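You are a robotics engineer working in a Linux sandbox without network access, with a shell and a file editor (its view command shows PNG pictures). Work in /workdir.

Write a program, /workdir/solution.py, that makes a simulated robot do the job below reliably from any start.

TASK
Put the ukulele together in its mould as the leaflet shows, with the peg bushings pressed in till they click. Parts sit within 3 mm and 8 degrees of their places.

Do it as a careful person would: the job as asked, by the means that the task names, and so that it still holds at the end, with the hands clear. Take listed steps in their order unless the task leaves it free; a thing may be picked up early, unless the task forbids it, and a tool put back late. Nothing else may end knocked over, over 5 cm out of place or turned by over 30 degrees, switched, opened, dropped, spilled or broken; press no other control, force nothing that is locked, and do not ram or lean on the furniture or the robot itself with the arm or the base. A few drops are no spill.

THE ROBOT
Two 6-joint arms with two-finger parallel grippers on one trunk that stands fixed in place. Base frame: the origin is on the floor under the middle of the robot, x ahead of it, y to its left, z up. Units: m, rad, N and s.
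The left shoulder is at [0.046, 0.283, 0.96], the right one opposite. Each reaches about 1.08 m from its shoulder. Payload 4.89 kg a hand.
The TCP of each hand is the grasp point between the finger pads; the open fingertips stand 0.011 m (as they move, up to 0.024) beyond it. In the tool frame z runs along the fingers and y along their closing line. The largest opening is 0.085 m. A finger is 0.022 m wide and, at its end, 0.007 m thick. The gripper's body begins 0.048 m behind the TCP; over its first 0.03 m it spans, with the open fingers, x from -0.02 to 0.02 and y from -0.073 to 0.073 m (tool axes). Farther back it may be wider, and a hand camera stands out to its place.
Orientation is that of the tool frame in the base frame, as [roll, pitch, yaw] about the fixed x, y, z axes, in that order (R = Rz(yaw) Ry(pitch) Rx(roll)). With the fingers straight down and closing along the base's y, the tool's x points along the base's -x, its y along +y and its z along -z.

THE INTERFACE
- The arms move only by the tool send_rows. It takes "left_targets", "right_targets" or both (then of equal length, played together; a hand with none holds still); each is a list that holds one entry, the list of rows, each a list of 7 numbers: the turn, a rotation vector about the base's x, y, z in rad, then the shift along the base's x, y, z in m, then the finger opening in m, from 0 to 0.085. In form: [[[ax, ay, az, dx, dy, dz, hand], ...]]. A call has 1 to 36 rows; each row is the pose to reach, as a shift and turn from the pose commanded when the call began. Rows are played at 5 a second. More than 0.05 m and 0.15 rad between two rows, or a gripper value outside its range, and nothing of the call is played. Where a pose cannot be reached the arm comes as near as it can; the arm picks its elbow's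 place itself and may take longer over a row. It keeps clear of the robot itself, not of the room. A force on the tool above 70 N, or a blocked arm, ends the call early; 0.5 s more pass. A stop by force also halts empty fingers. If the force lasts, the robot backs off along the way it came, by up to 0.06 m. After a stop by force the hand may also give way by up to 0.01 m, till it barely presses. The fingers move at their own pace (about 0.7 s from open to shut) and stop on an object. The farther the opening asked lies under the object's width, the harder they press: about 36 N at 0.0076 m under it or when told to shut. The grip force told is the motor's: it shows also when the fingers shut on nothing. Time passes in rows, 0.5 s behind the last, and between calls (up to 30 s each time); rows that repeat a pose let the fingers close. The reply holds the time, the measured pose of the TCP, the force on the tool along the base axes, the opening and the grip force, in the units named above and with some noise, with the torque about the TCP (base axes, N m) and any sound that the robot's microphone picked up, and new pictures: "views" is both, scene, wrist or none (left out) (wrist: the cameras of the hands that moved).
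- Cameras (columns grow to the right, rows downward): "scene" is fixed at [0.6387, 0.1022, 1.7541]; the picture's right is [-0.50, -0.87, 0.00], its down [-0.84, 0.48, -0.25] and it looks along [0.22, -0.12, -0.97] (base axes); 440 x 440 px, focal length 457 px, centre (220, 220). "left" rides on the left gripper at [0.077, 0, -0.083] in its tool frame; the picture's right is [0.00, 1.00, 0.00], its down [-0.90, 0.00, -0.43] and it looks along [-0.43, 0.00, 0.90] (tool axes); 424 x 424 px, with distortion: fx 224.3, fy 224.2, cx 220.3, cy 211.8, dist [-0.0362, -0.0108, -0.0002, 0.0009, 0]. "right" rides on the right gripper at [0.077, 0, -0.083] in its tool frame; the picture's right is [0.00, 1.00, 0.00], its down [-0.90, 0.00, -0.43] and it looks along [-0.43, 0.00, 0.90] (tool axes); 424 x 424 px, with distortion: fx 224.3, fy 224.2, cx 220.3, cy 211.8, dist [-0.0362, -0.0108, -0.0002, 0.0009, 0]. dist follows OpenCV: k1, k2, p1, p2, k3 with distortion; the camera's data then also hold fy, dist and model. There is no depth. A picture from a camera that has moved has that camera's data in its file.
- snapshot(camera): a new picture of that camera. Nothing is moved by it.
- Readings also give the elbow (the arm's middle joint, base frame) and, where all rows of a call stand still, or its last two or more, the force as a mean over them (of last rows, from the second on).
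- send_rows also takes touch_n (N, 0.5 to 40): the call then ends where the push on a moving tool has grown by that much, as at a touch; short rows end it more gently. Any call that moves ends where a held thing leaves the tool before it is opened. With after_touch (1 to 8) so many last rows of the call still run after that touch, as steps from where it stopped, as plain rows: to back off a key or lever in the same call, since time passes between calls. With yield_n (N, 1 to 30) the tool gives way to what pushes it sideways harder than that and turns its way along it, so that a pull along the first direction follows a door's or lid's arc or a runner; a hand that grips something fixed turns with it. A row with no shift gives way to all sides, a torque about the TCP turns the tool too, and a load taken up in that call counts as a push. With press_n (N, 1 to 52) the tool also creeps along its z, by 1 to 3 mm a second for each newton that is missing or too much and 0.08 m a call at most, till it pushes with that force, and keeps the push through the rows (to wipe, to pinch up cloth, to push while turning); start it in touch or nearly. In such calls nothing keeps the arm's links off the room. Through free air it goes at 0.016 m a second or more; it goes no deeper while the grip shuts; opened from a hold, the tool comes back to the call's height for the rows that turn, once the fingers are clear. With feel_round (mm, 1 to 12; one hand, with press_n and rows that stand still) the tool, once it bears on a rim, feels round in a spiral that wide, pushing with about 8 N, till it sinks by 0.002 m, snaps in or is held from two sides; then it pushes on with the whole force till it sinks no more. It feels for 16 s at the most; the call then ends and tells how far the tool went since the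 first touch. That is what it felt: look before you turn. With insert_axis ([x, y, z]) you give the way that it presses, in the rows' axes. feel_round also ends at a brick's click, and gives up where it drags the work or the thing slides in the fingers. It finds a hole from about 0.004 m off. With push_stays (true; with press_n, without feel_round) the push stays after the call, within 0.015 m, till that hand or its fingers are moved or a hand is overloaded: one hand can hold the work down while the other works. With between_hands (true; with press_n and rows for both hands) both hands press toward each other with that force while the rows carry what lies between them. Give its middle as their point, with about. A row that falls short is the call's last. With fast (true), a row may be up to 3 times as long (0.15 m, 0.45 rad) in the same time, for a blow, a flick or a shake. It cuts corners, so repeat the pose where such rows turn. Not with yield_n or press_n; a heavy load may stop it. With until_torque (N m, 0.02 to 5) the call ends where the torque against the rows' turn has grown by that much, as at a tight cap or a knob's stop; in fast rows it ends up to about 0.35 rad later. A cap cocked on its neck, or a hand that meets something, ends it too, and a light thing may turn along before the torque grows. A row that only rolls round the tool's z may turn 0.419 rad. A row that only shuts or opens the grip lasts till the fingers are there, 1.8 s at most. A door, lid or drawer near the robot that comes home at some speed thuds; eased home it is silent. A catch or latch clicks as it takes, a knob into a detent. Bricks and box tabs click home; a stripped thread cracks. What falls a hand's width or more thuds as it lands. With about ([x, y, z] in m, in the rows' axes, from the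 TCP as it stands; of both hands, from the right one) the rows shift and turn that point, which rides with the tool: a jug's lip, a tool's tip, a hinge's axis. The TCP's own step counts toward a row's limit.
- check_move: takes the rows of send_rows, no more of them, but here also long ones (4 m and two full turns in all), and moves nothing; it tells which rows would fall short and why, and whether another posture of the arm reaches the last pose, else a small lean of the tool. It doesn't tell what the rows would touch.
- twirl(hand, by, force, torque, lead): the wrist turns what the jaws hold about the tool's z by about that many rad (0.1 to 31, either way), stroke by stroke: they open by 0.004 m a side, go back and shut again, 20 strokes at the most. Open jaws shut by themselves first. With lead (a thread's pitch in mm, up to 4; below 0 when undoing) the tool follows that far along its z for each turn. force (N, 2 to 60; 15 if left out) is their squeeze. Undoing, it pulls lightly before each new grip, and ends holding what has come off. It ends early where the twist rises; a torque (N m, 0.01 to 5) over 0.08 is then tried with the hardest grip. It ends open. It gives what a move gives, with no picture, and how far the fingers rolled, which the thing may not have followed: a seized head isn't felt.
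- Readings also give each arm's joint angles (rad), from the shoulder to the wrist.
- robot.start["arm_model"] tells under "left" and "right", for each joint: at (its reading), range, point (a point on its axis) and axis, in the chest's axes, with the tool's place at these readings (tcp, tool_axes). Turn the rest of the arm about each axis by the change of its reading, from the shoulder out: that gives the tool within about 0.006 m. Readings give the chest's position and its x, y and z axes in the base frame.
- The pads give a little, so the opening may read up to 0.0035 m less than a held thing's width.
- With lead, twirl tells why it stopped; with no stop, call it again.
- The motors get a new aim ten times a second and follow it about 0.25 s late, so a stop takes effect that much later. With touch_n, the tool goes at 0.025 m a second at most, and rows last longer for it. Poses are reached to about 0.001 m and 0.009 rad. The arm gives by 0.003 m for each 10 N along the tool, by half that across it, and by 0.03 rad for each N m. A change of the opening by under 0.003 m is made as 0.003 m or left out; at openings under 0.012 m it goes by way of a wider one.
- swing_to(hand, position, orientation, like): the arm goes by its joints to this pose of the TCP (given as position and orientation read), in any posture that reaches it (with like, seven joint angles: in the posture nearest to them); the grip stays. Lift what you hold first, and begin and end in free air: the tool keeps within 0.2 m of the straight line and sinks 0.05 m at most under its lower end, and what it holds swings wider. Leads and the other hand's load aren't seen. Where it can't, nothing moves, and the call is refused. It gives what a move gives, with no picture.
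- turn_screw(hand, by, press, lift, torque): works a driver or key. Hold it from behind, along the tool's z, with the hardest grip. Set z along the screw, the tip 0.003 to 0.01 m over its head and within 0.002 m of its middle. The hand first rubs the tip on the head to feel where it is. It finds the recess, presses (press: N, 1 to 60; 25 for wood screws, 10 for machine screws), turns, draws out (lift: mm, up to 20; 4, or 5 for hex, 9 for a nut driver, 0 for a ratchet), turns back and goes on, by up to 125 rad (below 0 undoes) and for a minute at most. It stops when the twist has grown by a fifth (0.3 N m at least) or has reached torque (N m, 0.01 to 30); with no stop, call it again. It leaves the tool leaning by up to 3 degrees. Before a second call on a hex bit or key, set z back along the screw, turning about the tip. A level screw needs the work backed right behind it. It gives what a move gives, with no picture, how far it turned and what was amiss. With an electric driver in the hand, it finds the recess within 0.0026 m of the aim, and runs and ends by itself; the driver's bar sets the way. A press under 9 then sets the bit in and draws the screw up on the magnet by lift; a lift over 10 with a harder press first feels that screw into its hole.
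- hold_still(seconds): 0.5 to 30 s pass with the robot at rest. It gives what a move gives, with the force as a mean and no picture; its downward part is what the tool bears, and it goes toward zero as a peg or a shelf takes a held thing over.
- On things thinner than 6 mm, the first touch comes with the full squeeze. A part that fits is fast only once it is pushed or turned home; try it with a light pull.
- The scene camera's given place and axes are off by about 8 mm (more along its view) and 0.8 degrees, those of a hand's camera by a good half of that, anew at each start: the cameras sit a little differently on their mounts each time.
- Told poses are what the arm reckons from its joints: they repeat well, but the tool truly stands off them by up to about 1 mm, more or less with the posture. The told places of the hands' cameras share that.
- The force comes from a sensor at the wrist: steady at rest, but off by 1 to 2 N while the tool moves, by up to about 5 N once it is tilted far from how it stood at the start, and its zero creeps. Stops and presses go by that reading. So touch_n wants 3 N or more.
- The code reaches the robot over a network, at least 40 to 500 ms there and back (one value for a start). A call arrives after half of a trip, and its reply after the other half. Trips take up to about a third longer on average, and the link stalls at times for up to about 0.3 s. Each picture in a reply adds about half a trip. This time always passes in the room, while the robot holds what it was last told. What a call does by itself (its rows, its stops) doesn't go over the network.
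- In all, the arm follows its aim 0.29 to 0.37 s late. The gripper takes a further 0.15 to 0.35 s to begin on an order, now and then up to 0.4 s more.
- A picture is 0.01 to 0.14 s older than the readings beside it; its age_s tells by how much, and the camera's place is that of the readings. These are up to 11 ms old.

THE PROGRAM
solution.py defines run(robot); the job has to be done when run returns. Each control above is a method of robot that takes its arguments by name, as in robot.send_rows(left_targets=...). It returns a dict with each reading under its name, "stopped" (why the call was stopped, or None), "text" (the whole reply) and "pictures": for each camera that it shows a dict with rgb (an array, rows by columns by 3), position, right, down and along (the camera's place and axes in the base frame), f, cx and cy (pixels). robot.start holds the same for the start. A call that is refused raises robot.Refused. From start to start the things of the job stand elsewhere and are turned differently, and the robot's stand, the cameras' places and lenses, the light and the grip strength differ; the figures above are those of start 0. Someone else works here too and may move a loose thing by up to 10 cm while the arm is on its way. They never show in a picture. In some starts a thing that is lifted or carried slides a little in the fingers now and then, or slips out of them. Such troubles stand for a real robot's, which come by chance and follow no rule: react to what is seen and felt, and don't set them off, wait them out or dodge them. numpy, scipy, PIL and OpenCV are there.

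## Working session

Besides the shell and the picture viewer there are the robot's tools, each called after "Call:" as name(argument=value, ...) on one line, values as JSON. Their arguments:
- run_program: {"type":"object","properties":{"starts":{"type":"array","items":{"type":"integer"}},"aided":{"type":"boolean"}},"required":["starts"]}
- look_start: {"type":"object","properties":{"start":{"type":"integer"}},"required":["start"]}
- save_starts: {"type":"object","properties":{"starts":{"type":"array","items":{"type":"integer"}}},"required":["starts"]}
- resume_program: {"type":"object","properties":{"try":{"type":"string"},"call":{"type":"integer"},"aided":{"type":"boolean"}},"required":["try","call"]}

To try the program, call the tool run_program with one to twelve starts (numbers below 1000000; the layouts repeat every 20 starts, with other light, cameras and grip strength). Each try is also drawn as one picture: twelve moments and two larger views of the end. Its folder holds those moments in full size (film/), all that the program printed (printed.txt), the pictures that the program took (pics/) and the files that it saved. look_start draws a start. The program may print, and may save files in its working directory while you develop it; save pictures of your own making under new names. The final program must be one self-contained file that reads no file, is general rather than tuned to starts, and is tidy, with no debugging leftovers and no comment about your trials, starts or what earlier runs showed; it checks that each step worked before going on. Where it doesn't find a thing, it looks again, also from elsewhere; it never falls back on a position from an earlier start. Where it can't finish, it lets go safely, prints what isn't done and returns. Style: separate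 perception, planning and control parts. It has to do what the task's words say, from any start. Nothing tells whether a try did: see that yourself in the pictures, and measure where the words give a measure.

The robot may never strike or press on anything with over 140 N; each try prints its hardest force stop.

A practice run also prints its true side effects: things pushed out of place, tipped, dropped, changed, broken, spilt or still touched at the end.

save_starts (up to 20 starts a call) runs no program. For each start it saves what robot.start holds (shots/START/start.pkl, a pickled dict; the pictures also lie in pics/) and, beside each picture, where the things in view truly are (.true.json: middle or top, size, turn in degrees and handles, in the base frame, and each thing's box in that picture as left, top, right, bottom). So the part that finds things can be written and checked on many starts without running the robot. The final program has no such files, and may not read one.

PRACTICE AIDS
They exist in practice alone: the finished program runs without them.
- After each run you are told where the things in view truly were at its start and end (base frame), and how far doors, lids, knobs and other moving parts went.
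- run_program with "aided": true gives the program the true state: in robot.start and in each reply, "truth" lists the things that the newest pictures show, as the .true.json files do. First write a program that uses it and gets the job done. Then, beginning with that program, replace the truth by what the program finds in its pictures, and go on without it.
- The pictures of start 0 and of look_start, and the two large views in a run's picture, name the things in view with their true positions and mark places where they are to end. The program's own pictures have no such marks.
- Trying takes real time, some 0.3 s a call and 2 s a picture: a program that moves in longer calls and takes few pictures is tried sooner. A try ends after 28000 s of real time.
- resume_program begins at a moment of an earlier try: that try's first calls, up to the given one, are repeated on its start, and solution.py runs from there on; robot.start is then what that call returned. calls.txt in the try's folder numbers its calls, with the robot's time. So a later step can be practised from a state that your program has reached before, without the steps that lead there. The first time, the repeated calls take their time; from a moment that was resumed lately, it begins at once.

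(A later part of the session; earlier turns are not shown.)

```bash
cd /workdir/dev/src; cat t_job.py
```

```text
@dataclass
class Hold:
    """A part in a hand."""
    arm: Arm
    thing: Thing
    grip: Grip

    @property
    def pose(self):
        return self.arm.pose @ self.grip.tool.inv

    @property
    def load(self):
        return self.grip.tool.inv(part_cloud(self.thing.kind))


HOVER = 2.5
SURVEY = {"left": [(-280, -190), (-290, 10), (-190, 85), (-80, 85), (30, 0), (-70, -200)],
          "right": [(190, -190), (175, 10), (55, -10), (50, -215)]}


class Job:
    """The assembly, step by step."""

    def __init__(self, robot):
        self.robot = robot
        self.arms = {side: Arm(robot, side) for side in ("left", "right")}
        self.models = {side: arm.model for side, arm in self.arms.items()}
        self.bench = self.working = self.hold = None

    # ---- getting about

    def relief(self, floor=0.0):
        return Relief(self.bench.floor + floor, self.bench.pieces(without=self.hold and self.hold.thing))

    def airspace(self):
        """What a hand has to clear in passing; things that are not of the kit count as 6 cm high."""
        return self.relief(0.06)

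    def hover(self, arm, pose):
        """Flies the empty hand to the pose, or as near to it as is clear and in reach."""
        arm.fly(arm.model.in_reach(clear_of(self.relief(), pose, arm.bulk(), 0.011)), self.airspace())

    def approach(self, arm, pose):
        """Brings the empty hand to a pose near by, over everything if it has to turn."""
        if abs(arm.model.posture(pose)[5] - arm.model.posture(arm.aim)[5]) > 0.15:
            self.hover(arm, pose)
        arm.sidle(pose)

    def park(self, arm):
        spot_below = np.r_[arm.model.base[:2] + (0.55, 0), self.bench.floor + 0.04]
        arm.fly(vantage(arm.model, spot_below, 0.3), self.airspace())

    def use(self, side):
        """Clears the bench for this arm."""
        if self.working not in (None, side):
            self.park(self.arms[self.working])
        self.working = side
        return self.arms[side]

    def view(self, side, point, distance):
        arm = self.use(side)
        self.hover(arm, vantage(arm.model, point, distance))
        return arm.look()

    def survey(self):
        """Finds the mould, calibrates both hand cameras on it, and finds the parts."""
        scene = self.robot.start["pictures"]["scene"]
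        self.bench = Bench(find_mould(Picture(scene, told_pose(scene)))[0])
        pictures = []
        for side, arm in self.arms.items():
            views = [self.view(side, self.bench.mould(np.array([u, v, 25]) * MM), 0.23) for u, v in SURVEY[side]]
            arm.mount, mould, _ = calibrate(views, self.bench.mould)
            if not pictures:
                self.bench = Bench(mould)
            arm.correct(self.bench.mould.p - mould.p)
            arm.model.floor = self.bench.floor
            for picture in views:
                picture.tool = picture.tool.shifted(arm.offset)
                picture.aim(arm.mount)
            pictures += views
        self.bench.take_stock(pictures)

    def look_for(self, kind, around):
        """Looks for a missing part, first around a point and then all over the bench."""
        side = "left" if around[1] > -0.08 else "right"
        self.arms[side].asked = WIDEST
        pictures = [self.view(side, around + (X + Y) * step, 0.2) for step in (0.025, -0.045)]
        self.bench.take_stock(pictures, [kind], around)
        if self.bench.missing(kind):
            pictures += [self.view(side, self.bench.mould(np.array([u, v, 25]) * MM), 0.23) for u, v in SURVEY[side]]
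            self.bench.take_stock(pictures, [kind])

    # ---- taking a part

    def look_closely(self, arm, thing, tool):
        """Measures a loose thing once more, from behind the pose that is to take it."""
        pictures = []
        if thing.kind.radius > 0.05:
            self.hover(arm, looking(thing.middle, 0.09 + thing.kind.radius, tool.R))
            pictures.append(arm.look())
        self.hover(arm, stepped_back(tool, 0.015))
        pose = relocate(thing, pictures + [arm.look()], self.bench)
        if pose is None:
            raise Lost(f"the {thing.kind.name} has moved")
        thing.pose = pose

    def ferry(self, arm, brace, plan):
        """Takes a brace aslant and sets it down on the free bench."""
        arm.asked, way = plan.opening, way_out(plan.tool) * 0.016
        self.approach(arm, plan.tool.shifted(way))
        if arm.feel(-way):
            arm.go(arm.aim.shifted(Z * 0.7 * MM))
        arm.fingers(0)
        if not 4 * MM < arm.opening < 14 * MM:
            raise Lost(f"the fingers missed the {brace.kind.name}")
        load = (arm.pose.inv @ brace.pose)(part_cloud(brace.kind))
        arm.fly(plan.landing.shifted(Z * 0.012), self.relief(), load, lift=0.014)
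        arm.feel(-Z * 0.018, force=2.5)
        brace.pose = arm.pose @ plan.tool.inv @ brace.pose
        arm.fingers(0.022)
        arm.go(arm.aim.shifted(way), 0.008)

    def shove(self, arm, brace, poses):
        """Pushes a brace along from behind."""
        self.approach(arm, poses[0].shifted(Z * 0.012))
        arm.feel(-Z * 0.012)
        arm.play(poses[1:], touch_n=12)
        brace.pose = brace.pose.shifted((arm.pose.p - poses[0].p) * (1, 1, 0))
        arm.go(arm.aim.shifted(Z * 0.015), 0.008)

    def bring_near(self, brace):
        """Brings a brace that lies too far off for a square grip nearer to the free bench."""
        arm = self.use("left")
        for has_looked in (False, True):
            ferry = plan_ferry(self.bench, arm.model, brace)
            shove = None if ferry else plan_shove(self.bench, arm.model, brace)
            if not ferry and not shove:
                raise Lost(f"the {brace.kind.name} is out of reach")
            arm.asked = ferry.opening if ferry else 0.0
            if not has_looked:
                self.look_closely(arm, brace, ferry.tool if ferry else shove[0])
        if ferry:
            self.ferry(arm, brace, ferry)
        else:
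            self.shove(arm, brace, shove)

    def pinch(self, arm, thing, grip, pose):
        """Closes the fingers on the thing, which is at this pose."""
        arm.fingers(0)
        if not grip.width - min(3.5 * MM, grip.width / 2) < arm.opening < grip.width + 2.5 * MM:
            raise Lost(f"the fingers missed the {thing.kind.name}")
        self.hold = Hold(arm, thing, Grip(grip.pinch, pinched(grip, pose.inv @ arm.pose)))

    def take(self, arm, thing, grip):
        """Takes a loose thing from above."""
        arm.asked = grip.opening
        self.look_closely(arm, thing, thing.pose @ grip.tool)
        tool = thing.pose @ grip.tool
        arm.sidle(clear_of(self.relief(), tool, arm.bulk(), 5 * MM))
        if arm.feel(tool.p - arm.aim.p, force=4):
            if arm.pose.p[2] > tool.p[2] + 1.5 * MM:
                raise Lost(f"the fingers met something at the {thing.kind.name}")
            arm.go(arm.aim.shifted(Z * 0.7 * MM))
        elif thing.kind.pocket:
            arm.settle(tool, grip.tool.inv(grip.point)[None], 0.25 * MM, along=tool.R[:, 1])
        self.pinch(arm, thing, grip, thing.pose)

    def hand_over(self, plan):
        """Passes the held part to the other hand."""
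        giver, taker, thing = self.hold.arm, self.arms[plan.side], self.hold.thing
        aside = Y * (0.13 if plan.side == "left" else -0.13)
        giver.fly(plan.meeting @ self.hold.grip.tool, self.airspace(), self.hold.load, lift=0.014)
        self.sight()
        pose = self.hold.pose
        tool = pose @ plan.grip.tool
        near = backed(tool, 0.05)
        if pose.apart(plan.meeting)[1] > 8 * DEG or not taker.model.reaches(tool, near):
            raise Trouble(f"the {thing.kind.name} has turned in the fingers")
        taker.asked = plan.grip.opening + RELEASE_GAP
        taker.fly(near.shifted(aside), self.airspace())
        try:
            taker.move(straight(taker.aim, near, 0.03) + straight(near, tool, 0.008))
            self.pinch(taker, thing, plan.grip, pose)
        except Trouble:
            self.withdraw(taker, aside)
            raise
        self.working = plan.side
        self.withdraw(giver, -aside)

    def withdraw(self, arm, aside):
        """Takes a hand away from a part that the other one holds."""
        arm.fingers(0.02)
        away = backed(arm.aim, 0.05)
        arm.move(straight(arm.aim, away, 0.015) + straight(away, away.shifted(aside), 0.03))
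        self.park(arm)

    # ---- putting it in

    def sight(self):
        """Measures how the part sits in the fingers. Returns the picture, with the part hidden."""
        arm, kind, grip = self.hold.arm, self.hold.thing.kind, self.hold.grip
        picture = arm.look()
        pose = measure_held(picture, kind, self.hold.pose, grip.point)
        if pose is None:
            raise Lost(f"the {kind.name} is not in the fingers")
        self.hold.grip = Grip(grip.pinch, pose.inv @ arm.pose)
        picture.hide(pose, kind.pieces)
        return picture

    def find_seat(self, pictures, step, host, place, thing):
        """The pose that a part should take, as these pictures have it; 'place' is that pose in its host."""
        point = host.pose(place.p)
        for picture in pictures:
            cover(picture, [other for other in self.bench.things if other not in (host, thing)], point[2] + step.sunk * MM)
        shape = step.landmarks or (host.kind.shape if host.kind is MOULD else host.kind.shape.on_any_ground)
        return measure_host(pictures, shape, host.pose, point) @ place

    def lower(self, step, seat, width):
        """Lowers the held part from over its seat. Returns whether it went in."""
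        arm, tool = self.hold.arm, seat @ self.hold.grip.tool
        keys = self.hold.grip.tool.inv(np.c_[np.array(step.keys) * MM, np.zeros(len(step.keys))])

        def passing(x, z):
            return tool.shifted((seat.R[:, 0] * x + Z * z) * MM)

        def is_in():
            return (self.hold.pose.p - seat.p)[2] < (step.early + 1.5) * MM

        over = passing(step.lead_in[0][0] if step.lead_in else 0, step.entry + HOVER)
        arm.sidle(over)
        arm.settle(over, keys, step.play * MM)
        for x, z in step.lead_in:
            if arm.feel(passing(x, z).p - over.p, force=3, pace=0.002):
                return False
            over = passing(x, z)
        depth = step.early if step.drops else -1.5
        arm.feel(Z * (tool.p[2] + depth * MM - over.p[2]), force=3 if step.drops else 4, pace=0.002)
        if not is_in() and step.nudge:
            arm.push(step.nudge, 8)
            if not is_in():
                arm.feel_round(width)
                arm.push(step.nudge, 5)
            arm.ease_off()
        return is_in()

    def rock_in(self, step, seat):
        """Rocks a brace into its notches. Returns whether it went in."""
        arm, grip = self.hold.arm, self.hold.grip
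        far = np.sign(ahead(seat @ grip.tool) @ seat.R[:, 1])
        for roll, side in product(np.array([20, 14, 8]) * DEG, (1, -1)):
            entry, way = ([seat @ pose @ grip.tool for pose in poses] for poses in rocking(step.kind, far, side, roll))
            if arm.model.reaches(*entry, *way):
                break
        else:
            raise Trouble(f"the {step.kind.name} cannot be brought to its seat")
        arm.sidle(entry[0])
        arm.settle(entry[0], grip.tool.inv(np.c_[np.array(step.keys) * MM, np.zeros(2)]), step.play * MM)
        arm.feel(entry[-1].p - entry[0].p, pace=0.001)
        if arm.pose.p[2] > entry[1].p[2] - 0.5 * MM:
            return False
        arm.move(way)
        arm.feel(-Z * 0.005, pace=0.002)
        return True

    def insert(self, step, host, place):
        """Carries the held part over its seat and lowers it in. Returns the seat."""
        arm, thing, relief = self.hold.arm, self.hold.thing, self.relief()
        for attempt in range(3):
            pictures = []
            for back, aside in step.views:
                view = stepped_back(host.pose @ place @ self.hold.grip.tool, (step.entry + HOVER) * MM, back * MM)
                view = view.shifted(view.R[:, 1] * -np.sign(view.R[0, 1]) * aside * MM)
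                view = clear_of(relief, view, arm.bulk(self.hold.load), 5 * MM)
                if attempt or pictures:
                    arm.sidle(view)
                else:
                    arm.fly(view, self.airspace(), self.hold.load, lift=0.014)
                pictures.append(self.sight())
            seat = self.find_seat(pictures, step, host, place, thing)
            if self.rock_in(step, seat) if thing.kind in BRACES else self.lower(step, seat, 1 + attempt):
                return seat
        raise Trouble(f"the {thing.kind.name} does not go in")

    def release(self):
        arm = self.hold.arm
        arm.fingers(max(arm.opening + RELEASE_GAP, 0.012))
        self.hold = None

    def press_home(self, arm, seat):
        """Presses on a bushing's flange, a fingertip to each side of the post. Returns whether it clicked."""
        R = arm.aim.R
        edge = np.array([-np.sign(R[2, 0]) * FINGER_WIDTH / 2, 0, fingertip(0.0124)])
        over = Pose(seat(Z * 0.024) - R @ edge, R)
        arm.go(over)
        arm.fingers(0.0075)
        arm.feel(-Z * 0.016)
        if seat.inv(arm.pose(edge))[2] > 0.0125:
            arm.feel_round(2)
        clicked = "snap" in arm.push(34, 9)
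        arm.ease_off()
        arm.fingers(0.014)
        arm.go(over)
        return clicked

    def inspect(self, arm, step, host, place, thing):
        """Looks whether the part sits in its seat."""
        relief, kind = self.relief(), step.kind
        above = clear_of(relief, arm.aim, arm.bulk(), 0.012)
        if kind.radius > 0.05:
            arm.go(above, 0.015)
            picture = self.view(arm.side, thing.middle, 0.09 + kind.radius)
        else:
            arm.sidle(clear_of(relief, stepped_back(above, 0), arm.bulk(), 0.012))
            picture = arm.look()
        around = picture.uncovered()
        around.clear[:] = picture.clear
        around.hide(thing.pose, kind.pieces)
        seat = self.find_seat([around], step, host, place, thing)
        cover(picture, [other for other in self.bench.things if other is not thing], seat(kind.corners)[:, 2].max())
        pose = measure_seated(picture, step, seat)
        if pose is None or np.linalg.norm(pose(kind.corners) - seat(kind.corners), axis=1).max() > 2.5 * MM:
            raise Lost(f"the {kind.name} is not in its place")
        thing.pose = pose

    def fit(self, step, thing, host, plan):
        place = host.pose.inv @ plan.seat
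        if plan.fetch:
            self.take(self.use(other_side(plan.side)), thing, plan.fetch)
            self.hand_over(plan)
        else:
            self.take(self.use(plan.side), thing, plan.grip)
        arm = self.hold.arm
        seat = self.insert(step, host, place)
        self.release()
        thing.pose, thing.seated = seat, True
        if step.kind is BUSHING and not self.press_home(arm, seat):
            raise Trouble("the bushing did not click")
        self.inspect(arm, step, host, place, thing)

    # ---- a whole step

    def loose(self, kind):
        """A loose part of this kind, which is looked for if none is known."""
        if not self.bench.of_kind(kind, False):
            self.look_for(kind, self.bench.mould.p)
        for thing in self.bench.of_kind(kind, False):
            return thing
        raise Trouble(f"no {kind.name} is to be found")

    def look_again(self, thing, around):
        self.bench.things.remove(thing)
        self.look_for(thing.kind, around)

    def put_down(self):
        """Sets the held part down where it came from or, if that is out of reach, across the body."""
        arm, thing, grip = self.hold.arm, self.hold.thing, self.hold.grip
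        for pose in (thing.pose, *(self.bench.mould @ Pose.level(np.array([105, 0, RIM]) * MM, yaw) for yaw in (0, np.pi))):
            tool = clear_of(self.relief(), pose.shifted(Z * 0.015) @ grip.tool, arm.bulk(self.hold.load), 0.005)
            if arm.model.reaches(tool):
                arm.fly(tool, self.airspace(), self.hold.load, lift=0.014)
                arm.feel(Z * ((pose @ grip.tool).p[2] - tool.p[2] - 2 * MM))
                break
        return self.hold.pose(thing.kind.middle)

    def let_go(self, thing):
        """Sets down what is held where it came from, and lifts the hand clear. Returns where the part may be."""
        arm, around = self.arms[self.working], thing.middle
        if self.hold:
            around = self.hold.pose(thing.kind.middle)
            arm = self.hold.arm
            arm.fingers(0)
            if arm.opening > 1.2 * MM and "the held thing left" not in arm.reply["text"]:
                around = self.put_down()
            self.hold = None
        arm.fingers(max(arm.opening + RELEASE_GAP, 0.012))
        arm.go(arm.aim.shifted(way_out(arm.aim) * 0.025), 0.008)
        return around

    def do(self, step):
        """Seats one part. Whenever something goes wrong, it lets go, looks again and starts afresh."""
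        host, mishaps = self.bench.of_kind(step.host, True)[0], 0
        for _ in range(20):
            thing = self.loose(step.kind)
            try:
                if plan := Planner(self.bench, self.models, thing, step, host.pose).plan():
                    return self.fit(step, thing, host, plan)
                if step.kind not in BRACES:
                    raise Trouble(f"there is no way to take the {step.kind.name}")
                self.bring_near(thing)
                around = thing.middle
            except Trouble as trouble:
                print(f"{step.kind.name}: {trouble}")
                around, mishaps = self.let_go(thing), mishaps + 1
                if mishaps == 5:
                    break
            self.look_again(thing, around)
        raise Trouble(f"the {step.kind.name} could not be put in")
```

```bash
cd /workdir/dev/src; cat a_base.py e_kit.py o_grips.py p_braces.py
```

```text
"""Assembles the soprano ukulele in its mould, in the order of the leaflet.

The file has five parts: geometry, the kit's drawings, perception, planning and control.
Lengths are in metres and angles in radians, except in the drawings, which are in millimetres.
"""
from copy import copy
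from dataclasses import dataclass, field
from functools import lru_cache
from itertools import product, takewhile

import cv2
import numpy as np
from scipy.interpolate import CubicSpline
from scipy.spatial import ConvexHull, cKDTree
from scipy.spatial.transform import Rotation

# ======================================================================================
# Geometry
# ======================================================================================

MM = 1e-3
DEG = np.pi / 180
X, Y, Z = np.eye(3)


def unit(v):
    v = np.asarray(v, float)
    return v / np.maximum(np.linalg.norm(v, axis=-1, keepdims=True), 1e-12)


def turn(vector):
    """The rotation matrix of a rotation vector."""
    return Rotation.from_rotvec(np.asarray(vector, float)).as_matrix()


def turn_vector(matrix):
    return Rotation.from_matrix(matrix).as_rotvec()


def turn_between(a, b):
    """The least rotation that takes one direction to another."""
    axis = np.cross(a, b)
    return turn(unit(axis) * np.arctan2(np.linalg.norm(axis), a @ b))


def wrap(angle, period=2 * np.pi):
    return (angle + period / 2) % period - period / 2


def heading(angle):
    return np.array([np.cos(angle), np.sin(angle), 0.0])


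def bearing(vector):
    return float(np.arctan2(vector[1], vector[0]))


class Pose:
    """A rigid placement: position p and rotation matrix R."""

    def __init__(self, p=(0, 0, 0), R=None):
        self.p = np.array(p, float)
        self.R = np.eye(3) if R is None else np.array(R, float)

    @staticmethod
    def level(p, yaw):
        return Pose(p, turn(Z * yaw))

    def __matmul__(self, other):
        return Pose(self.p + self.R @ other.p, self.R @ other.R)

    def __call__(self, points):
        return np.asarray(points) @ self.R.T + self.p

    @property
    def inv(self):
        return Pose(-self.p @ self.R, self.R.T)

    @property
    def yaw(self):
        return bearing(self.R[:, 0])

    @property
    def tilt(self):
        return float(np.arccos(np.clip(self.R[2, 2], -1, 1)))

    def shifted(self, step):
        return Pose(self.p + step, self.R)

    def at_height(self, z):
        return Pose(np.r_[self.p[:2], z], self.R)

    def toward(self, other, share):
        """The pose that lies this share of the way to the other."""
        return Pose(self.p + (other.p - self.p) * share, turn(turn_vector(other.R @ self.R.T) * share) @ self.R)

    def apart(self, other):
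        """The distance and the angle to the other pose."""
        return np.linalg.norm(other.p - self.p), np.linalg.norm(turn_vector(other.R @ self.R.T))

    def nudged(self, twist):
        """This pose shifted along and turned about its own axes."""
        return self @ Pose(twist[:3], turn(twist[3:]))




@dataclass(eq=False)
class Pinch:
    """Where a part may be held (mm). Without a closing line it is round and any will do.

    'depth' is how far below the point the fingers reach, 'gap' how much wider they come.
    A part is put in only by a pinch that holds it 'steady'.
    """
    point: tuple
    closing: np.ndarray | None
    width: float
    depth: float
    gap: float = 9.0
    cost: float = 0.0
    steady: bool = True


@dataclass(eq=False)
class Kind:
    """The drawing of a part, with its underside at z = 0.

    'rests' are the heights (mm) above the bench at which it may stand, 'pocket' is how deep it
    stands in the tray, 'turns' the number of ways round that it fits (0: any) and 'grain' the
    mesh (mm) on which it is searched. 'slant' is how far (degrees) it may lie from level,
    and 'likeness' the share of its edges that has to show.
    """
    name: str
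    shape: Shape
    pieces: list
    pinches: list = field(default_factory=list)
    rests: tuple = (0,)
    pocket: float = 0.0
    turns: int = 1
    grain: float = 3.0
    slant: float = 0.1
    likeness: float = 0.5
    in_hand: Shape | None = None

    def __post_init__(self):
        self.corners = np.concatenate(self.pieces)
        self.middle = (self.corners.min(0) + self.corners.max(0)) / 2
        self.radius = np.linalg.norm(self.corners - self.middle, axis=1).max()


def mirrored(points):
    return np.r_[points, np.asarray(points)[::-1] * (1, -1)]


# The mould, the body, the soundboard and the neck share their x and y: x runs from the neck
# joint toward the tail.
WAIST = np.array([(0.55, 0), (0.71, 15), (1.87, 31.88), (4.93, 42.54), (12.63, 53.31), (25.27, 61.23),
                  (42, 64.15), (59.9, 61.59), (77.88, 55.55), (94.01, 52.26), (110.41, 55.45),
                  (130.38, 66.26), (152.04, 77.89), (178, 82.15), (202.09, 77.72), (220.28, 65.27),
                  (232.86, 46.37), (239.81, 22.25), (240.28, 0)]) * (1, -1)
HEAD = np.array([(-289.14, 0), (-285.5, 10.18), (-281.48, 20), (-276.96, 25.92), (-266, 28.06),
                 (-240, 27.83), (-217.96, 26.29), (-209.62, 24.26), (-204.59, 20)]) * (1, -1)
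PEG_PLACES = [(x, y) for x in (-260.8, -223.85) for y in (15, -15)]
NOTCHES = [(42.88, 61), (178.81, 79)]
BRACE_SECTION = (7, 11.7)
NECK_DOWELS = (-170.62, -14.66)
PIN_ROW = (21, 7, -7, -21)
BOARD, NEST, REST, RIM = 12, 37.1, 51.7, 64.3
NECK_TOP, HEAD_TOP, BRIDGE_TOP = 52.1, 49.25, 8.5


def draw_mould():
    side, lining, inner = curve(WAIST, 3.0), curve(WAIST, 2.0), curve(WAIST, 7.5)
    outlines = [box(x, y, 16.5, 7.05, NEST, DARKER) for x, y in PEG_PLACES]
    outlines += [
        box(-242.33, 0, 77.2, 60.5, NEST, LIGHTER, pitch=5, margin=4),
        Outline([(23.5, -45), (23.5, 45)], RIM, LIGHTER, closed=False, pitch=4),
        Outline([(227.5, 35), (227.5, -35)], RIM, LIGHTER, closed=False, pitch=4),
        *both_sides([(12.7, 0), (12.7, -9.7), (0, -7)], RIM, LIGHTER, pitch=1.5, margin=1.5)]
    for stretch in (lining[4:21], lining[25:60], lining[64:]):
        outlines += both_sides(stretch, RIM, LIGHTER, pitch=99)
    for x, y in NOTCHES:
        for cheek in ([(x - 3.75, -y), (x - 3.75, 4 - y)], [(x + 3.75, 4 - y), (x + 3.75, -y)]):
            outlines += both_sides(cheek, RIM, LIGHTER, pitch=1, margin=0.5)
    pieces = [block(-158, 0, 274, 71, 0, BOARD),
              prism(mirrored([(-21, -35), (-13, -84), (128, -94), (257, -94)]), 0, BOARD),
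              block(-242.33, 0, 77.2, 60.5, BOARD, NEST), block(-159, 0, 24, 32, BOARD, REST),
              prism(mirrored(side[side[:, 0] < 24]), BOARD, RIM),
              prism(mirrored(side[side[:, 0] > 227]), BOARD, RIM)]
    for y in (-1, 1):
        pieces += [prism(np.r_[side[k:k + 5], inner[k:k + 5]] * (1, y), BOARD, RIM) for k in range(16, 80, 4)]
        pieces += [turned((7, BOARD), (7, 74), x=x, y=y * out) for x, out in ((11.5, 58), (95, 56.5), (221, 72))]
    return Kind("mould", Shape(*outlines), pieces)


def draw_base_board():
    """What shows of the mould beside the neck."""
    return Shape(*both_sides([(-195, -35.2), (-23, -35.2)], BOARD, PALER, facing="none", pitch=4),
                 *both_sides([(-20.5, -40), (-14, -80)], BOARD, PALER, facing="none"),
                 *both_sides([(-11, -84.2), (20, -84.2)], BOARD, PALER, facing="none", pitch=3))


def draw_hollow():
    """The open body as it shows from afar: red inside its pale lining."""
    inner = curve(WAIST, 7.5, 36)
    inner = mirrored(inner[(inner[:, 0] > 23.5) & (inner[:, 0] < 228)])
    return Kind("body", Shape(Outline(inner, RIM, REDDER, pitch=9)), [prism(inner, 0, RIM)], grain=4)


def draw_soundboard():
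    side = curve(WAIST)
    shape = Shape(ring(82.8, 0, 43.3, 2.5, DARKER, count=40),
                  *[ring(164.3, y, 4.8, 2.5, DARKER, count=10) for y in PIN_ROW],
                  *both_sides(side[3:], 2.5, LIGHTER, pitch=99, facing="none"),
                  *both_sides([(13.4, 0), (13.4, -10.56), (0, -7.75)], 2.5, LIGHTER, pitch=2, margin=1.5, facing="none"))
    pieces = [prism(mirrored(bout[::3]), 0, 2.5) for bout in (side[side[:, 0] < 100], side[side[:, 0] > 90])]
    pinches = []
    for outer in mirrored(side[8:12]):
        closing = unit(np.array([82.8, 0]) - outer)
        width = np.linalg.norm(np.array([82.8, 0]) - outer) - 21
        pinches.append(Pinch((*(outer + closing * width / 2), 1.25), np.r_[closing, 0], width, 8, 12))
    return Kind("soundboard", shape, pieces, pinches, rests=(12, 0))


def dowel(x, y, foot):
    """A round-topped locating pin."""
    sections = [(3 * np.cos(angle), foot + 3.2 + 1.5 * np.sin(angle)) for angle in (0, 0.4, 0.8, 1.2, 1.5)]
    return Silhouette([turned((3, foot), *sections, x=x, y=y)], -REDDER, 0.8)


def draw_neck_top():
    """What the fretboard is lined up with."""
    return Shape(*[dowel(x, 0, NECK_TOP) for x in NECK_DOWELS],
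                 *both_sides([(-190, -18.08), (-5, -22.4)], NECK_TOP, REDDER, facing="none", pitch=8))


def draw_neck():
    head = curve(HEAD, count=30)
    shape = Shape(*[ring(x, y, 8.3, HEAD_TOP, DARKER) for x, y in PEG_PLACES],
                  *[dowel(x, 0, NECK_TOP) for x in NECK_DOWELS],
                  *both_sides([(-190, -18.06), (0, -22.54), (0, -6), (12.07, -8.5), (12.07, 0)], NECK_TOP, REDDER,
                              facing="none", pitch=3),
                  *both_sides(head, HEAD_TOP, REDDER, facing="none", pitch=99))
    pieces = [prism(mirrored(head[::3]), 37, HEAD_TOP), block(-197.3, 0, 3.6, 35, NECK_TOP, NECK_TOP + 3),
              prism(mirrored([(-205, -18), (0, -22.54)]), 32, NECK_TOP),
              block(-20, 0, 40, 43, 0, NECK_TOP), block(6, 0, 12, 17, 0, NECK_TOP)]
    return Kind("neck", shape, pieces, [Pinch((x, 0, NECK_TOP - 6), Y, 45 + x * 0.047, 10, 14) for x in (-115, -100)],
                slant=0.4)


def draw_fretboard():
    corners = mirrored([(-114.5, -17.96), (114.5, -23.51)])
    shape = Shape(Outline(corners, 4.7, REDDER, facing="none", pitch=4),
                  *[ring(x, 0, 4.6, 4.7, LIGHTER, count=10) for x in (-35.67, -6.63, 31.15, 81.22)],
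                  *[ring(x, 0, 3.5, 4.7, DARKER, count=8) for x in (-95.3, 60.68)])
    pinches = [Pinch((x, 0, 3), Y, 41.5 + x * 0.048, 3.2, 12, abs(x) / 40) for x in (0, -20, 20)]
    return Kind("fretboard", shape, [prism(corners, 0, 5)], pinches, rests=(12, 0), grain=2)


def draw_bridge():
    body = block(0, 0, 24, 70, 0, BRIDGE_TOP)
    shape = Shape(Silhouette([body], REDDER, 2.5), box(-6, 0, 3.53, 50.7, BRIDGE_TOP, DARKER, pitch=3),
                  *[ring(5.55, y, 5.1, BRIDGE_TOP, DARKER - REDDER, count=10) for y in PIN_ROW],
                  *[ring(0, y, 3.5, BRIDGE_TOP, DARKER - REDDER, count=8) for y in (-30, 30)])
    pinches = [Pinch((0, 0, 5.5), X, 24, 4.2), Pinch((0, 0, 5.5), Y, 70, 4.2)]
    return Kind("bridge", shape, [body], pinches, rests=(0, 14), grain=1.5)


def draw_bar(name, width, length, height, pinch):
    body = block(0, 0, width, length, 0, height)
    return Kind(name, Shape(Silhouette([body], PALER, width / 2.5)), [body], [pinch], rests=(11, 0), pocket=3, turns=2,
                grain=1.2, in_hand=Shape(Silhouette([body], EITHER, width / 8)))


def draw_brace(name, length):
    width, height = BRACE_SECTION
    body = block(0, 0, width, length, 0, height)
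    sides = np.array([X, -X, Z, -Z])
    faces = [Silhouette([body[(body - body.mean(0)) @ side > 0]], PALER, 2.5) for side in sides]

    def nearest_face(eye):
        return faces[np.argmax(sides @ eye)](eye)

    places = [y for y in np.arange(-60, 61, 10) if abs(y) < length / 2 - 12]
    pinches = [Pinch((0, y, z), closing, across, depth, cost=abs(y) / 20, steady=abs(y) < 25)
               for y in places for z, closing, across, depth in ((8, X, width, 5), (height / 2, Z, height, 2.6))]
    return Kind(name, Shape(nearest_face, Silhouette([body], WARMER, 5)), [body], pinches, rests=(8, 4, 0), turns=2,
                grain=2, slant=0.4, in_hand=Shape(Silhouette([body], EITHER, 0.9)))


def draw_peg():
    pieces = [block(0, 0, 16, 6.4, 0, 11.6), turned((13.1, 11.6), (13.1, 26.2)), turned((5, 26.2), (5, 49.7))]
    shape = Shape(Silhouette(pieces[1:], EITHER), ring(0, 0, 13.1, 26.2, WARMER), ring(0, 0, 3, 49.7, LIGHTER, count=8))
    in_hand = Shape(ring(0, 0, 13.1, 26.2, EITHER, count=24), ring(0, 0, 3.6, 49.7, LIGHTER, count=10))
    return Kind("tuning peg", shape, pieces, [Pinch((0, 0, 20), None, 13.1, 7)], rests=(5, 0), pocket=9, turns=2,
                grain=1.2, in_hand=in_hand)


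def draw_bushing():
    pieces = [turned((7.8, 0), (7.8, 6.8)), turned((12.4, 6.8), (12.4, 9.7))]
    shape = Shape(Silhouette(pieces, PALER), ring(0, 0, 5.6, 9.7, DARKER, count=12))
    return Kind("peg bushing", shape, pieces, [Pinch((0, 0, 8.2), None, 12.4, 3.5, 7)], rests=(14, 0), turns=0, grain=1.2)


def draw_pin():
    egg = [(7.8 * np.sqrt(1 - t * t), 25.5 + 5.5 * t) for t in (-0.85, -0.7, -0.4, 0, 0.4, 0.7, 0.88)]
    pieces = [turned((4.2, 0), (4.5, 21)), turned(*egg)]
    shape = Shape(Silhouette(pieces, DARKER), ring(0, 0, 2.8, 30.3, LIGHTER, count=8))
    return Kind("bridge pin", shape, pieces, [Pinch((0, 0, 25.5), None, 7.8, 5)], rests=(4,), pocket=10, turns=0, grain=1.0)


def draw_tray():
    posts = [(x, 18) for x in (38, 74, 110, 146)]
    shape = Shape(box(0, 0, 341, 68, 14, np.array([0, -1.0, 1.0]), pitch=8, facing="none"),
                  *[ring(x, y, 4.5, 20, WARMER, count=8) for x, y in posts])
    return Kind("tray", shape, [block(0, 0, 341, 68, 0, 14), *[turned((5, 14), (5, 21), x=x, y=y) for x, y in posts]], grain=2)


def draw_rack():
    shape = Shape(*[box(x, 0, 10, 56, 8, REDDER, pitch=3) for x in (-40, 40)],
                  *both_sides([(-33, -9), (33, -9)], 4, WARMER, pitch=4))
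    return Kind("rack", shape, [block(-40, 0, 10, 56, 0, 8), block(40, 0, 10, 56, 0, 8), block(0, 0, 70, 18, 0, 4)],
                turns=2, grain=2, likeness=0.3)


MOULD, HOLLOW, TRAY, RACK = draw_mould(), draw_hollow(), draw_tray(), draw_rack()
SOUNDBOARD, NECK, FRETBOARD, BRIDGE = draw_soundboard(), draw_neck(), draw_fretboard(), draw_bridge()
SHORT_BRACE, LONG_BRACE = BRACES = draw_brace("short brace", 122), draw_brace("long brace", 158)
PEG, BUSHING, PIN = draw_peg(), draw_bushing(), draw_pin()
NUT = draw_bar("nut", 4.8, 35.5, 9.5, Pinch((0, 0, 7.3), X, 4.8, 3))
SADDLE = draw_bar("saddle", 3, 49.6, 11.3, Pinch((0, 0, 8.8), X, 3, 3.6))


@dataclass(eq=False)
class Step:
    """One part's way into its host. All heights are in millimetres.

    The part meets its host at 'entry' above its seat, where its 'keys' have to be within
    'play' of their places. It may be let go 'early' above its seat, and hides up to 'sunk'.
    A 'lead_in' lists the (x, z) by which it passes its seat on the way down, 'views' the
    steps back and aside from which it is sighted, and 'nudge' is the force (N) that helps it over a rim.
    """
    kind: Kind
    host: Kind
    place: tuple
    entry: float
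    keys: list
    play: float = 0.25
    early: float = 0.0
< truncated lines 350-373 >
...36)), landmarks=draw_neck_top()),
              Step(BRIDGE, SOUNDBOARD, (158.75, 0, 2.5), 4.5, [(0, -30), (0, 30)]),
              Step(NUT, NECK, (-192.7, 0, NECK_TOP), 5, [(0, -15), (0, 15)], early=1.5, sunk=3,
                   views=((42, 0),)),
              Step(SADDLE, BRIDGE, (-6, 0, BRIDGE_TOP - 5), 5, [(0, -24), (0, 24)], early=0.5, sunk=5,
                   views=((60, 0),))]
    steps += [Step(PIN, BRIDGE, (5.55, y, BRIDGE_TOP - 22.3), 22.3, [(0, 0)], early=8, drops=True, sunk=22.3) for y in PIN_ROW]
    return steps


RELEASE_GAP = 6 * MM
STEP_BACK = 0.022


@dataclass
class Grip:
    """A way to hold a part: the pinch and the tool's pose in the part's frame."""
    pinch: Pinch
    tool: Pose

    def __post_init__(self):
        self.point, self.width = np.array(self.pinch.point) * MM, self.pinch.width * MM
        self.opening = min(self.width + self.pinch.gap * MM, WIDEST)

    @property
    def awkwardness(self):
        """Low if, with the part upright, the tool stands steeply and the camera looks straight down."""
        sight = unit(self.tool(CAMERA_MOUNT.p) - self.point)
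        return ((np.arccos(sight[2]) / (20 * DEG)) ** 2 + (np.arccos(-self.tool.R[2, 2]) / (30 * DEG)) ** 2
                + self.pinch.cost)


@dataclass
class Plan:
    """Which hand seats a part and how; if the other hand fetches it, with what grip and where they meet."""
    side: str
    grip: Grip
    seat: Pose
    fetch: Grip | None = None
    meeting: Pose | None = None


def other_side(side):
    return "left" if side == "right" else "right"


def closing_lines(pinch):
    if pinch.closing is None:
        return [heading(angle) for angle in np.arange(0, 360, 15) * DEG]
    return [pinch.closing, -pinch.closing]


def pinching(point, R, width, depth):
    """The tool pose that has the point well inside the pads, whose lowest corner is depth under it."""
    inset = min(depth / (abs(R[2, 0]) + abs(R[2, 2])), FINGER_WIDTH / 2)
    return Pose(point - R @ [-np.sign(R[2, 0]) * (FINGER_WIDTH / 2 - inset), 0, fingertip(width) - inset], R)


def grips_from_above(kind, pose, shallow=1.0):
    """All grips by which the part may be taken as it lies."""
    for pinch in kind.pinches:
        point = pose(np.array(pinch.point) * MM)
        for closing in closing_lines(pinch):
            across = pose.R @ closing
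            if abs(across[2]) < 0.2:
                down = unit(across * across[2] - Z)
                for lean in np.arange(-46, 47, 4) * DEG:
                    along = turn(across * lean) @ down
                    R = np.c_[np.cross(across, along), across, along]
                    tool = pinching(point, R, pinch.width * MM, pinch.depth * shallow * MM)
                    yield Grip(pinch, pose.inv @ tool)


def pinched(grip, tool):
    """The tool's pose in the part's frame once the closing pads have centred and squared the part."""
    R = tool.R
    if grip.pinch.closing is not None:
        R = turn_between(R[:, 1], grip.tool.R[:, 1]) @ R
    lever = tool.inv(grip.point) * (1, 0, 1)
    return Pose(grip.point - R @ lever, R)


def stepped_back(tool, rise, back=STEP_BACK):
    """The pose from which the camera sees what was between the fingers."""
    return tool.shifted(way_out(tool) * rise - back * ahead(tool))


def backed(tool, distance):
    return tool.shifted(-tool.R[:, 2] * distance)


def fits(tool, openings, relief, own, early=0.0, room=4):
    """Whether the fingers clear the relief, and the rest of the hand the part's own relief too."""
    for opening in openings:
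        fingers, rest = map(tool, hand_cloud(round(opening / MM)))
        if (relief.clearance(fingers, 1) < 0.4 * MM - early
                or min(relief.clearance(rest, room), own.clearance(rest, room)) < room * MM):
            return False
    return True


def strain(model, tool, rise):
    """How far the wrist is from its usual spin; infinite if this pose or the view of it is out of reach."""
    if not model.reaches(tool, tool.shifted(way_out(tool) * rise), stepped_back(tool, rise + 0.01)):
        return np.inf
    return 0.4 * abs(model.posture(tool)[5] + 2.6)


def seats_of(step, host):
    """The poses that the part may take in its host."""
    turns = step.kind.turns or 24
    return [host @ step.seat @ Pose(R=turn(Z * 2 * np.pi * k / turns)) for k in range(turns)]


class Planner:
    """Chooses how a part is held, so that the hand fits both where it lies and where it goes."""

    def __init__(self, bench, models, thing, step, host):
        self.bench, self.models, self.thing, self.step = bench, models, thing, step
        self.seats = seats_of(step, host)
        self.relief = Relief(bench.floor, bench.pieces(without=thing))
        self.own = Relief(bench.floor, thing.pieces)
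        self.own_seated = Relief(bench.floor, Thing(thing.kind, self.seats[0]).pieces)

    def plan(self):
        """The best plan, or None."""
        kind, pose = self.thing.kind, self.thing.pose
        for shallow in (1.0, 0.7):
            if plan := self.one_handed(list(grips_from_above(kind, pose, shallow))):
                return plan
        if kind in BRACES:
            return self.two_handed(list(grips_from_above(kind, pose)))
        return None

    def taking(self, side, grip):
        tool = self.thing.pose @ grip.tool
        cost = strain(self.models[side], tool, 0.045)
        return cost if cost < np.inf and fits(tool, (grip.width, grip.opening), self.relief, self.own) else np.inf

    def seating(self, side, grip):
        """The cost and the seat for the easiest way to put the part in with this grip."""
        if grip.tool.R[2, 2] > -0.5 or not grip.pinch.steady:
            return np.inf, None
        costs = [strain(self.models[side], seat @ grip.tool, self.step.entry * MM + 0.02) for seat in self.seats]
        for k in np.argsort(costs):
            if costs[k] < np.inf and fits(self.seats[k] @ grip.tool, (grip.width, grip.width + RELEASE_GAP),
                                          self.relief, self.own_seated, self.step.early * MM):
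                return costs[k] + grip.awkwardness, self.seats[k]
        return np.inf, None

    def one_handed(self, grips):
        best, lowest = None, np.inf
        for grip in sorted(grips, key=lambda grip: grip.awkwardness):
            for side in self.models:
                if grip.awkwardness < lowest and (cost := self.taking(side, grip)) < lowest:
                    effort, seat = self.seating(side, grip)
                    if cost + effort < lowest:
                        best, lowest = Plan(side, grip, seat), cost + effort
        return best

    def two_handed(self, grips):
        """A plan in which one hand fetches the part and hands it to the other."""
        for side in ("right", "left"):
            firsts = [(cost, grip) for grip in grips if (cost := self.taking(other_side(side), grip)) < np.inf]
            seconds = [(*self.seating(side, grip), grip) for grip in grips_from_above(self.thing.kind, Pose()) if firsts]
            pairs = [(a + b, fetch, grip, seat) for a, fetch in firsts for b, seat, grip in seconds
                     if b < np.inf and abs(fetch.point[1] - grip.point[1]) > 0.035]
            for _, fetch, grip, seat in sorted(pairs, key=lambda pair: pair[0]):
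                if hands_apart(fetch, grip) and (meeting := self.meeting(side, fetch, grip)):
                    return Plan(side, grip, seat, fetch, meeting)
        return None

    def meeting(self, side, fetch, grip):
        """A pose for the part over the bench's front at which both hands reach it from above."""
        left, right = (grip, fetch) if side == "left" else (fetch, grip)
        across = Y * np.sign(left.point[1] - right.point[1])
        up = -unit((fetch.tool.R[:, 2] + grip.tool.R[:, 2]) * (1, 0, 1))
        for yaw in np.array([0, 15, -15, 30, -30]) * DEG:
            pose = Pose(self.bench.mould(np.array([0, -0.245, 0.13])),
                        turn(Z * yaw) @ np.array([np.cross(across, up), across, up]))
            if max(strain(self.models[side], pose @ grip.tool, 0.06),
                   strain(self.models[other_side(side)], pose @ fetch.tool, 0.06)) < np.inf:
                return pose
        return None


def hands_apart(fetch, grip):
    """Whether two hands that hold one part stay clear of each other as they come and go."""
    giver, taker = (np.concatenate(hand_cloud(round(way.opening / MM) + 6)) for way in (fetch, grip))
    tree, taker = cKDTree(fetch.tool(giver[::7])), grip.tool(taker)
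    if tree.query(taker[::7], distance_upper_bound=0.02)[0].min() < 0.016:
        return False
    return cKDTree(fetch.tool(giver)).query(taker, distance_upper_bound=0.02)[0].min() > 0.016


# The braces lie too far off for a square grip, so they are first brought to the free bench beyond
# the mould's head. This is the place there for a brace's near end, in the mould's frame.
LANDING = Pose.level(np.array([-388, 5, 0]) * MM, np.pi / 2 + 24 * DEG)
SHOVE_GOAL = -330 * MM


@dataclass
class Ferry:
    """A slanted grip on a brace: where the tool takes it and where it sets it down."""
    tool: Pose
    opening: float
    landing: Pose


def plan_ferry(bench, model, brace):
    """The least slanted grip that has a good bite on the brace, or None."""
    relief = Relief(bench.floor, bench.pieces(without=brace))
    frame, half = lying_frame(brace.kind, brace.pose)
    landed = bench.mould @ LANDING @ Pose(half * (0, -1, 1))
    best, lowest = None, np.inf
    for along, lean in product(np.arange(half[1] - 0.009, 0, -0.008), np.arange(0, 41, 8) * DEG):
        for roll in np.arange(0, 36) * DEG:
            local, opening, bite = slanted(half, along, lean, roll, -3 * MM)
            if model.reaches(tool := frame @ local, tool.shifted(way_out(tool) * 0.02)):
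                break
        else:
            continue
        rise = max(0.0, 1.0 * MM - relief.clearance(tool(hand_cloud(round(opening / MM))[0]), 1))
        local, opening, bite = slanted(half, along, lean, roll, rise - 3 * MM)
        spare = bite / MM - 2 - roll / (8 * DEG)
        cost = roll / (10 * DEG) - min(spare, 3)
        tool, landing = frame @ local, landed @ Pose(R=turn(Y * roll)) @ local
        landing = clear_of(relief, landing, hand_cloud(round(opening / MM))[0], 0.5 * MM)
        if (spare > 0 and cost < lowest and model.reaches(tool, landing.shifted(Z * 0.02))
                and all(fits(pose, (opening,), relief, relief) for pose in (tool, landing))):
            best, lowest = Ferry(tool, opening, landing), cost
    return best


def slanted(half, along, lean, roll, rise):
    """A rolled tool in a brace's lying frame, its opening, and how far the upper pad overlaps the brace.

    The lower pad's tip stands by 'rise' above the brace's underside.
    """
    gap, rolled = 1.8 * MM, turn(-Y * roll)
    R = rolled @ leaning(-np.pi / 2, lean)
    corner = np.array([-half[0] - gap - min(rise, 0) * np.tan(roll), along, rise - half[2]])
    across, _, bite = (half - corner) @ rolled
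    opening = max(across + gap, 0.0125)
    return Pose(corner - R @ [-FINGER_WIDTH / 2, -np.sign(R[0, 1]) * opening / 2, fingertip(opening)], R), opening, bite


def strokes(bench, brace):
    """Ways to move a brace with a fingertip, best first, as (starts, way, length, depths).

    A brace beyond the rack's middle is pulled round by its end. Any other is pushed lengthwise from
    behind or, where there is no room for that, dragged by its top.
    """
    frame, half = lying_frame(brace.kind, brace.pose)
    across, along = unit(frame.R.T[:2] * (1, 1, 0))
    tail = frame(half * (0, -1, 1))
    length = np.clip(bench.mould.inv(tail)[0] - 2 * half[1] - SHOVE_GOAL, 0.03, 0.12)
    tops = tail + np.outer(np.arange(0.008, 2 * half[1], 0.012), frame.R[:, 1])
    pull = ([frame(half - Y * 0.008)], -across, 0.032, (4 * MM, 2.5 * MM))
    push = ([tail], along, length, (6.5 * MM, 4 * MM, 2.5 * MM))
    return [pull if bench.mould.inv(frame.p)[1] > 0.09 else push, (tops, along, length, (1.5 * MM,))]


def plan_shove(bench, model, brace):
    """The poses of the longest stroke by which the shut fingers move a brace nearer, or None."""
    relief, own = Relief(bench.floor, bench.pieces(without=brace)), Relief(bench.floor, brace.pieces)
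    for starts, way, length, depths in strokes(bench, brace):
        best = []
        for start, depth, spin, azimuth in product(starts, depths, (0, -20, -40), (8, 0, -15, -30, -45)):
            points = start + np.outer(np.arange(0, length, 0.004), way)
            poses = list(takewhile(lambda pose: fits(pose, (0,), relief, relief, room=2),
                                   shoving(model, points, azimuth * DEG, spin * DEG, depth)))
            if len(poses) > len(best) + 2:
                backs = [poses[0].shifted(-way * back) for back in np.arange(0, 12, 0.5) * MM]
                behind = [pose for pose in backs if len(starts) > 1 or own.clearance(pose(hand_cloud(0)[0]), 2) > 0]
                if behind and fits(behind[0], (0,), relief, relief, room=2):
                    best = behind[:1] + poses[1:]
        if len(best) > 5:
            return best
    return None


def shoving(model, points, azimuth, spin, depth):
    """Tool poses, as steep as the reach allows, whose foremost corner hangs a depth under each point."""
    corners = np.array([(-FINGER_WIDTH / 2, y, fingertip(0)) for y in (-0.007, 0.007)])
    leans = np.arange(10, 50) * DEG
    for point in points:
        for lean in leans:
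            R = leaning(azimuth, lean) @ turn(Z * spin)
            pose = Pose(point - R @ corners[np.argmax(corners @ R[1])] - R[:, 2] * depth / R[2, 2], R)
            if model.reaches(pose, pose.shifted(X * 5 * MM)):
                break
        else:
            return
        leans = lean + np.arange(-2, 3) * DEG
        yield pose


def rocking(kind, far, side, roll=20 * DEG):
    """The way of a brace into its notches, which leave it almost no play, in the frame of its seat.

    It enters rolled and with the far end lower, so that one corner finds its notch with room to spare.
    That corner goes to the notch's back, the other end comes down, and the brace is laid against
    one cheek and set upright. 'far' and 'side' are the signs of that corner's y and x.
    """
    half = kind.corners.max(0) * (side, far, 0)

    def stance(roll, lift, inset, short, depth):
        R = turn(-X * far * lift * MM / abs(2 * half[1])) @ turn(Y * side * roll)
        return Pose(half + np.array([-side * inset, -far * short, BRACE_SECTION[1] - depth]) * MM - R @ half, R)

    entry = [stance(roll, 4.5, 1.6, 1.1, depth) for depth in (-3, 0, 2.1)]
    way = [entry[-1], stance(roll, 4.5, 1.6, -0.8, 2.1), stance(roll, 0, 1.6, -0.8, 2.1)]
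    way += [stance(angle, 0, 2.1 * np.tan(angle) - 0.8, -0.8, 2.1) for angle in np.linspace(roll, 0, 8)]
    way += [stance(0, 0, -0.2, -0.2, 2.6)]
    return entry, [pose for a, b in zip(way, way[1:]) for pose in straight(a, b, MM)]
```

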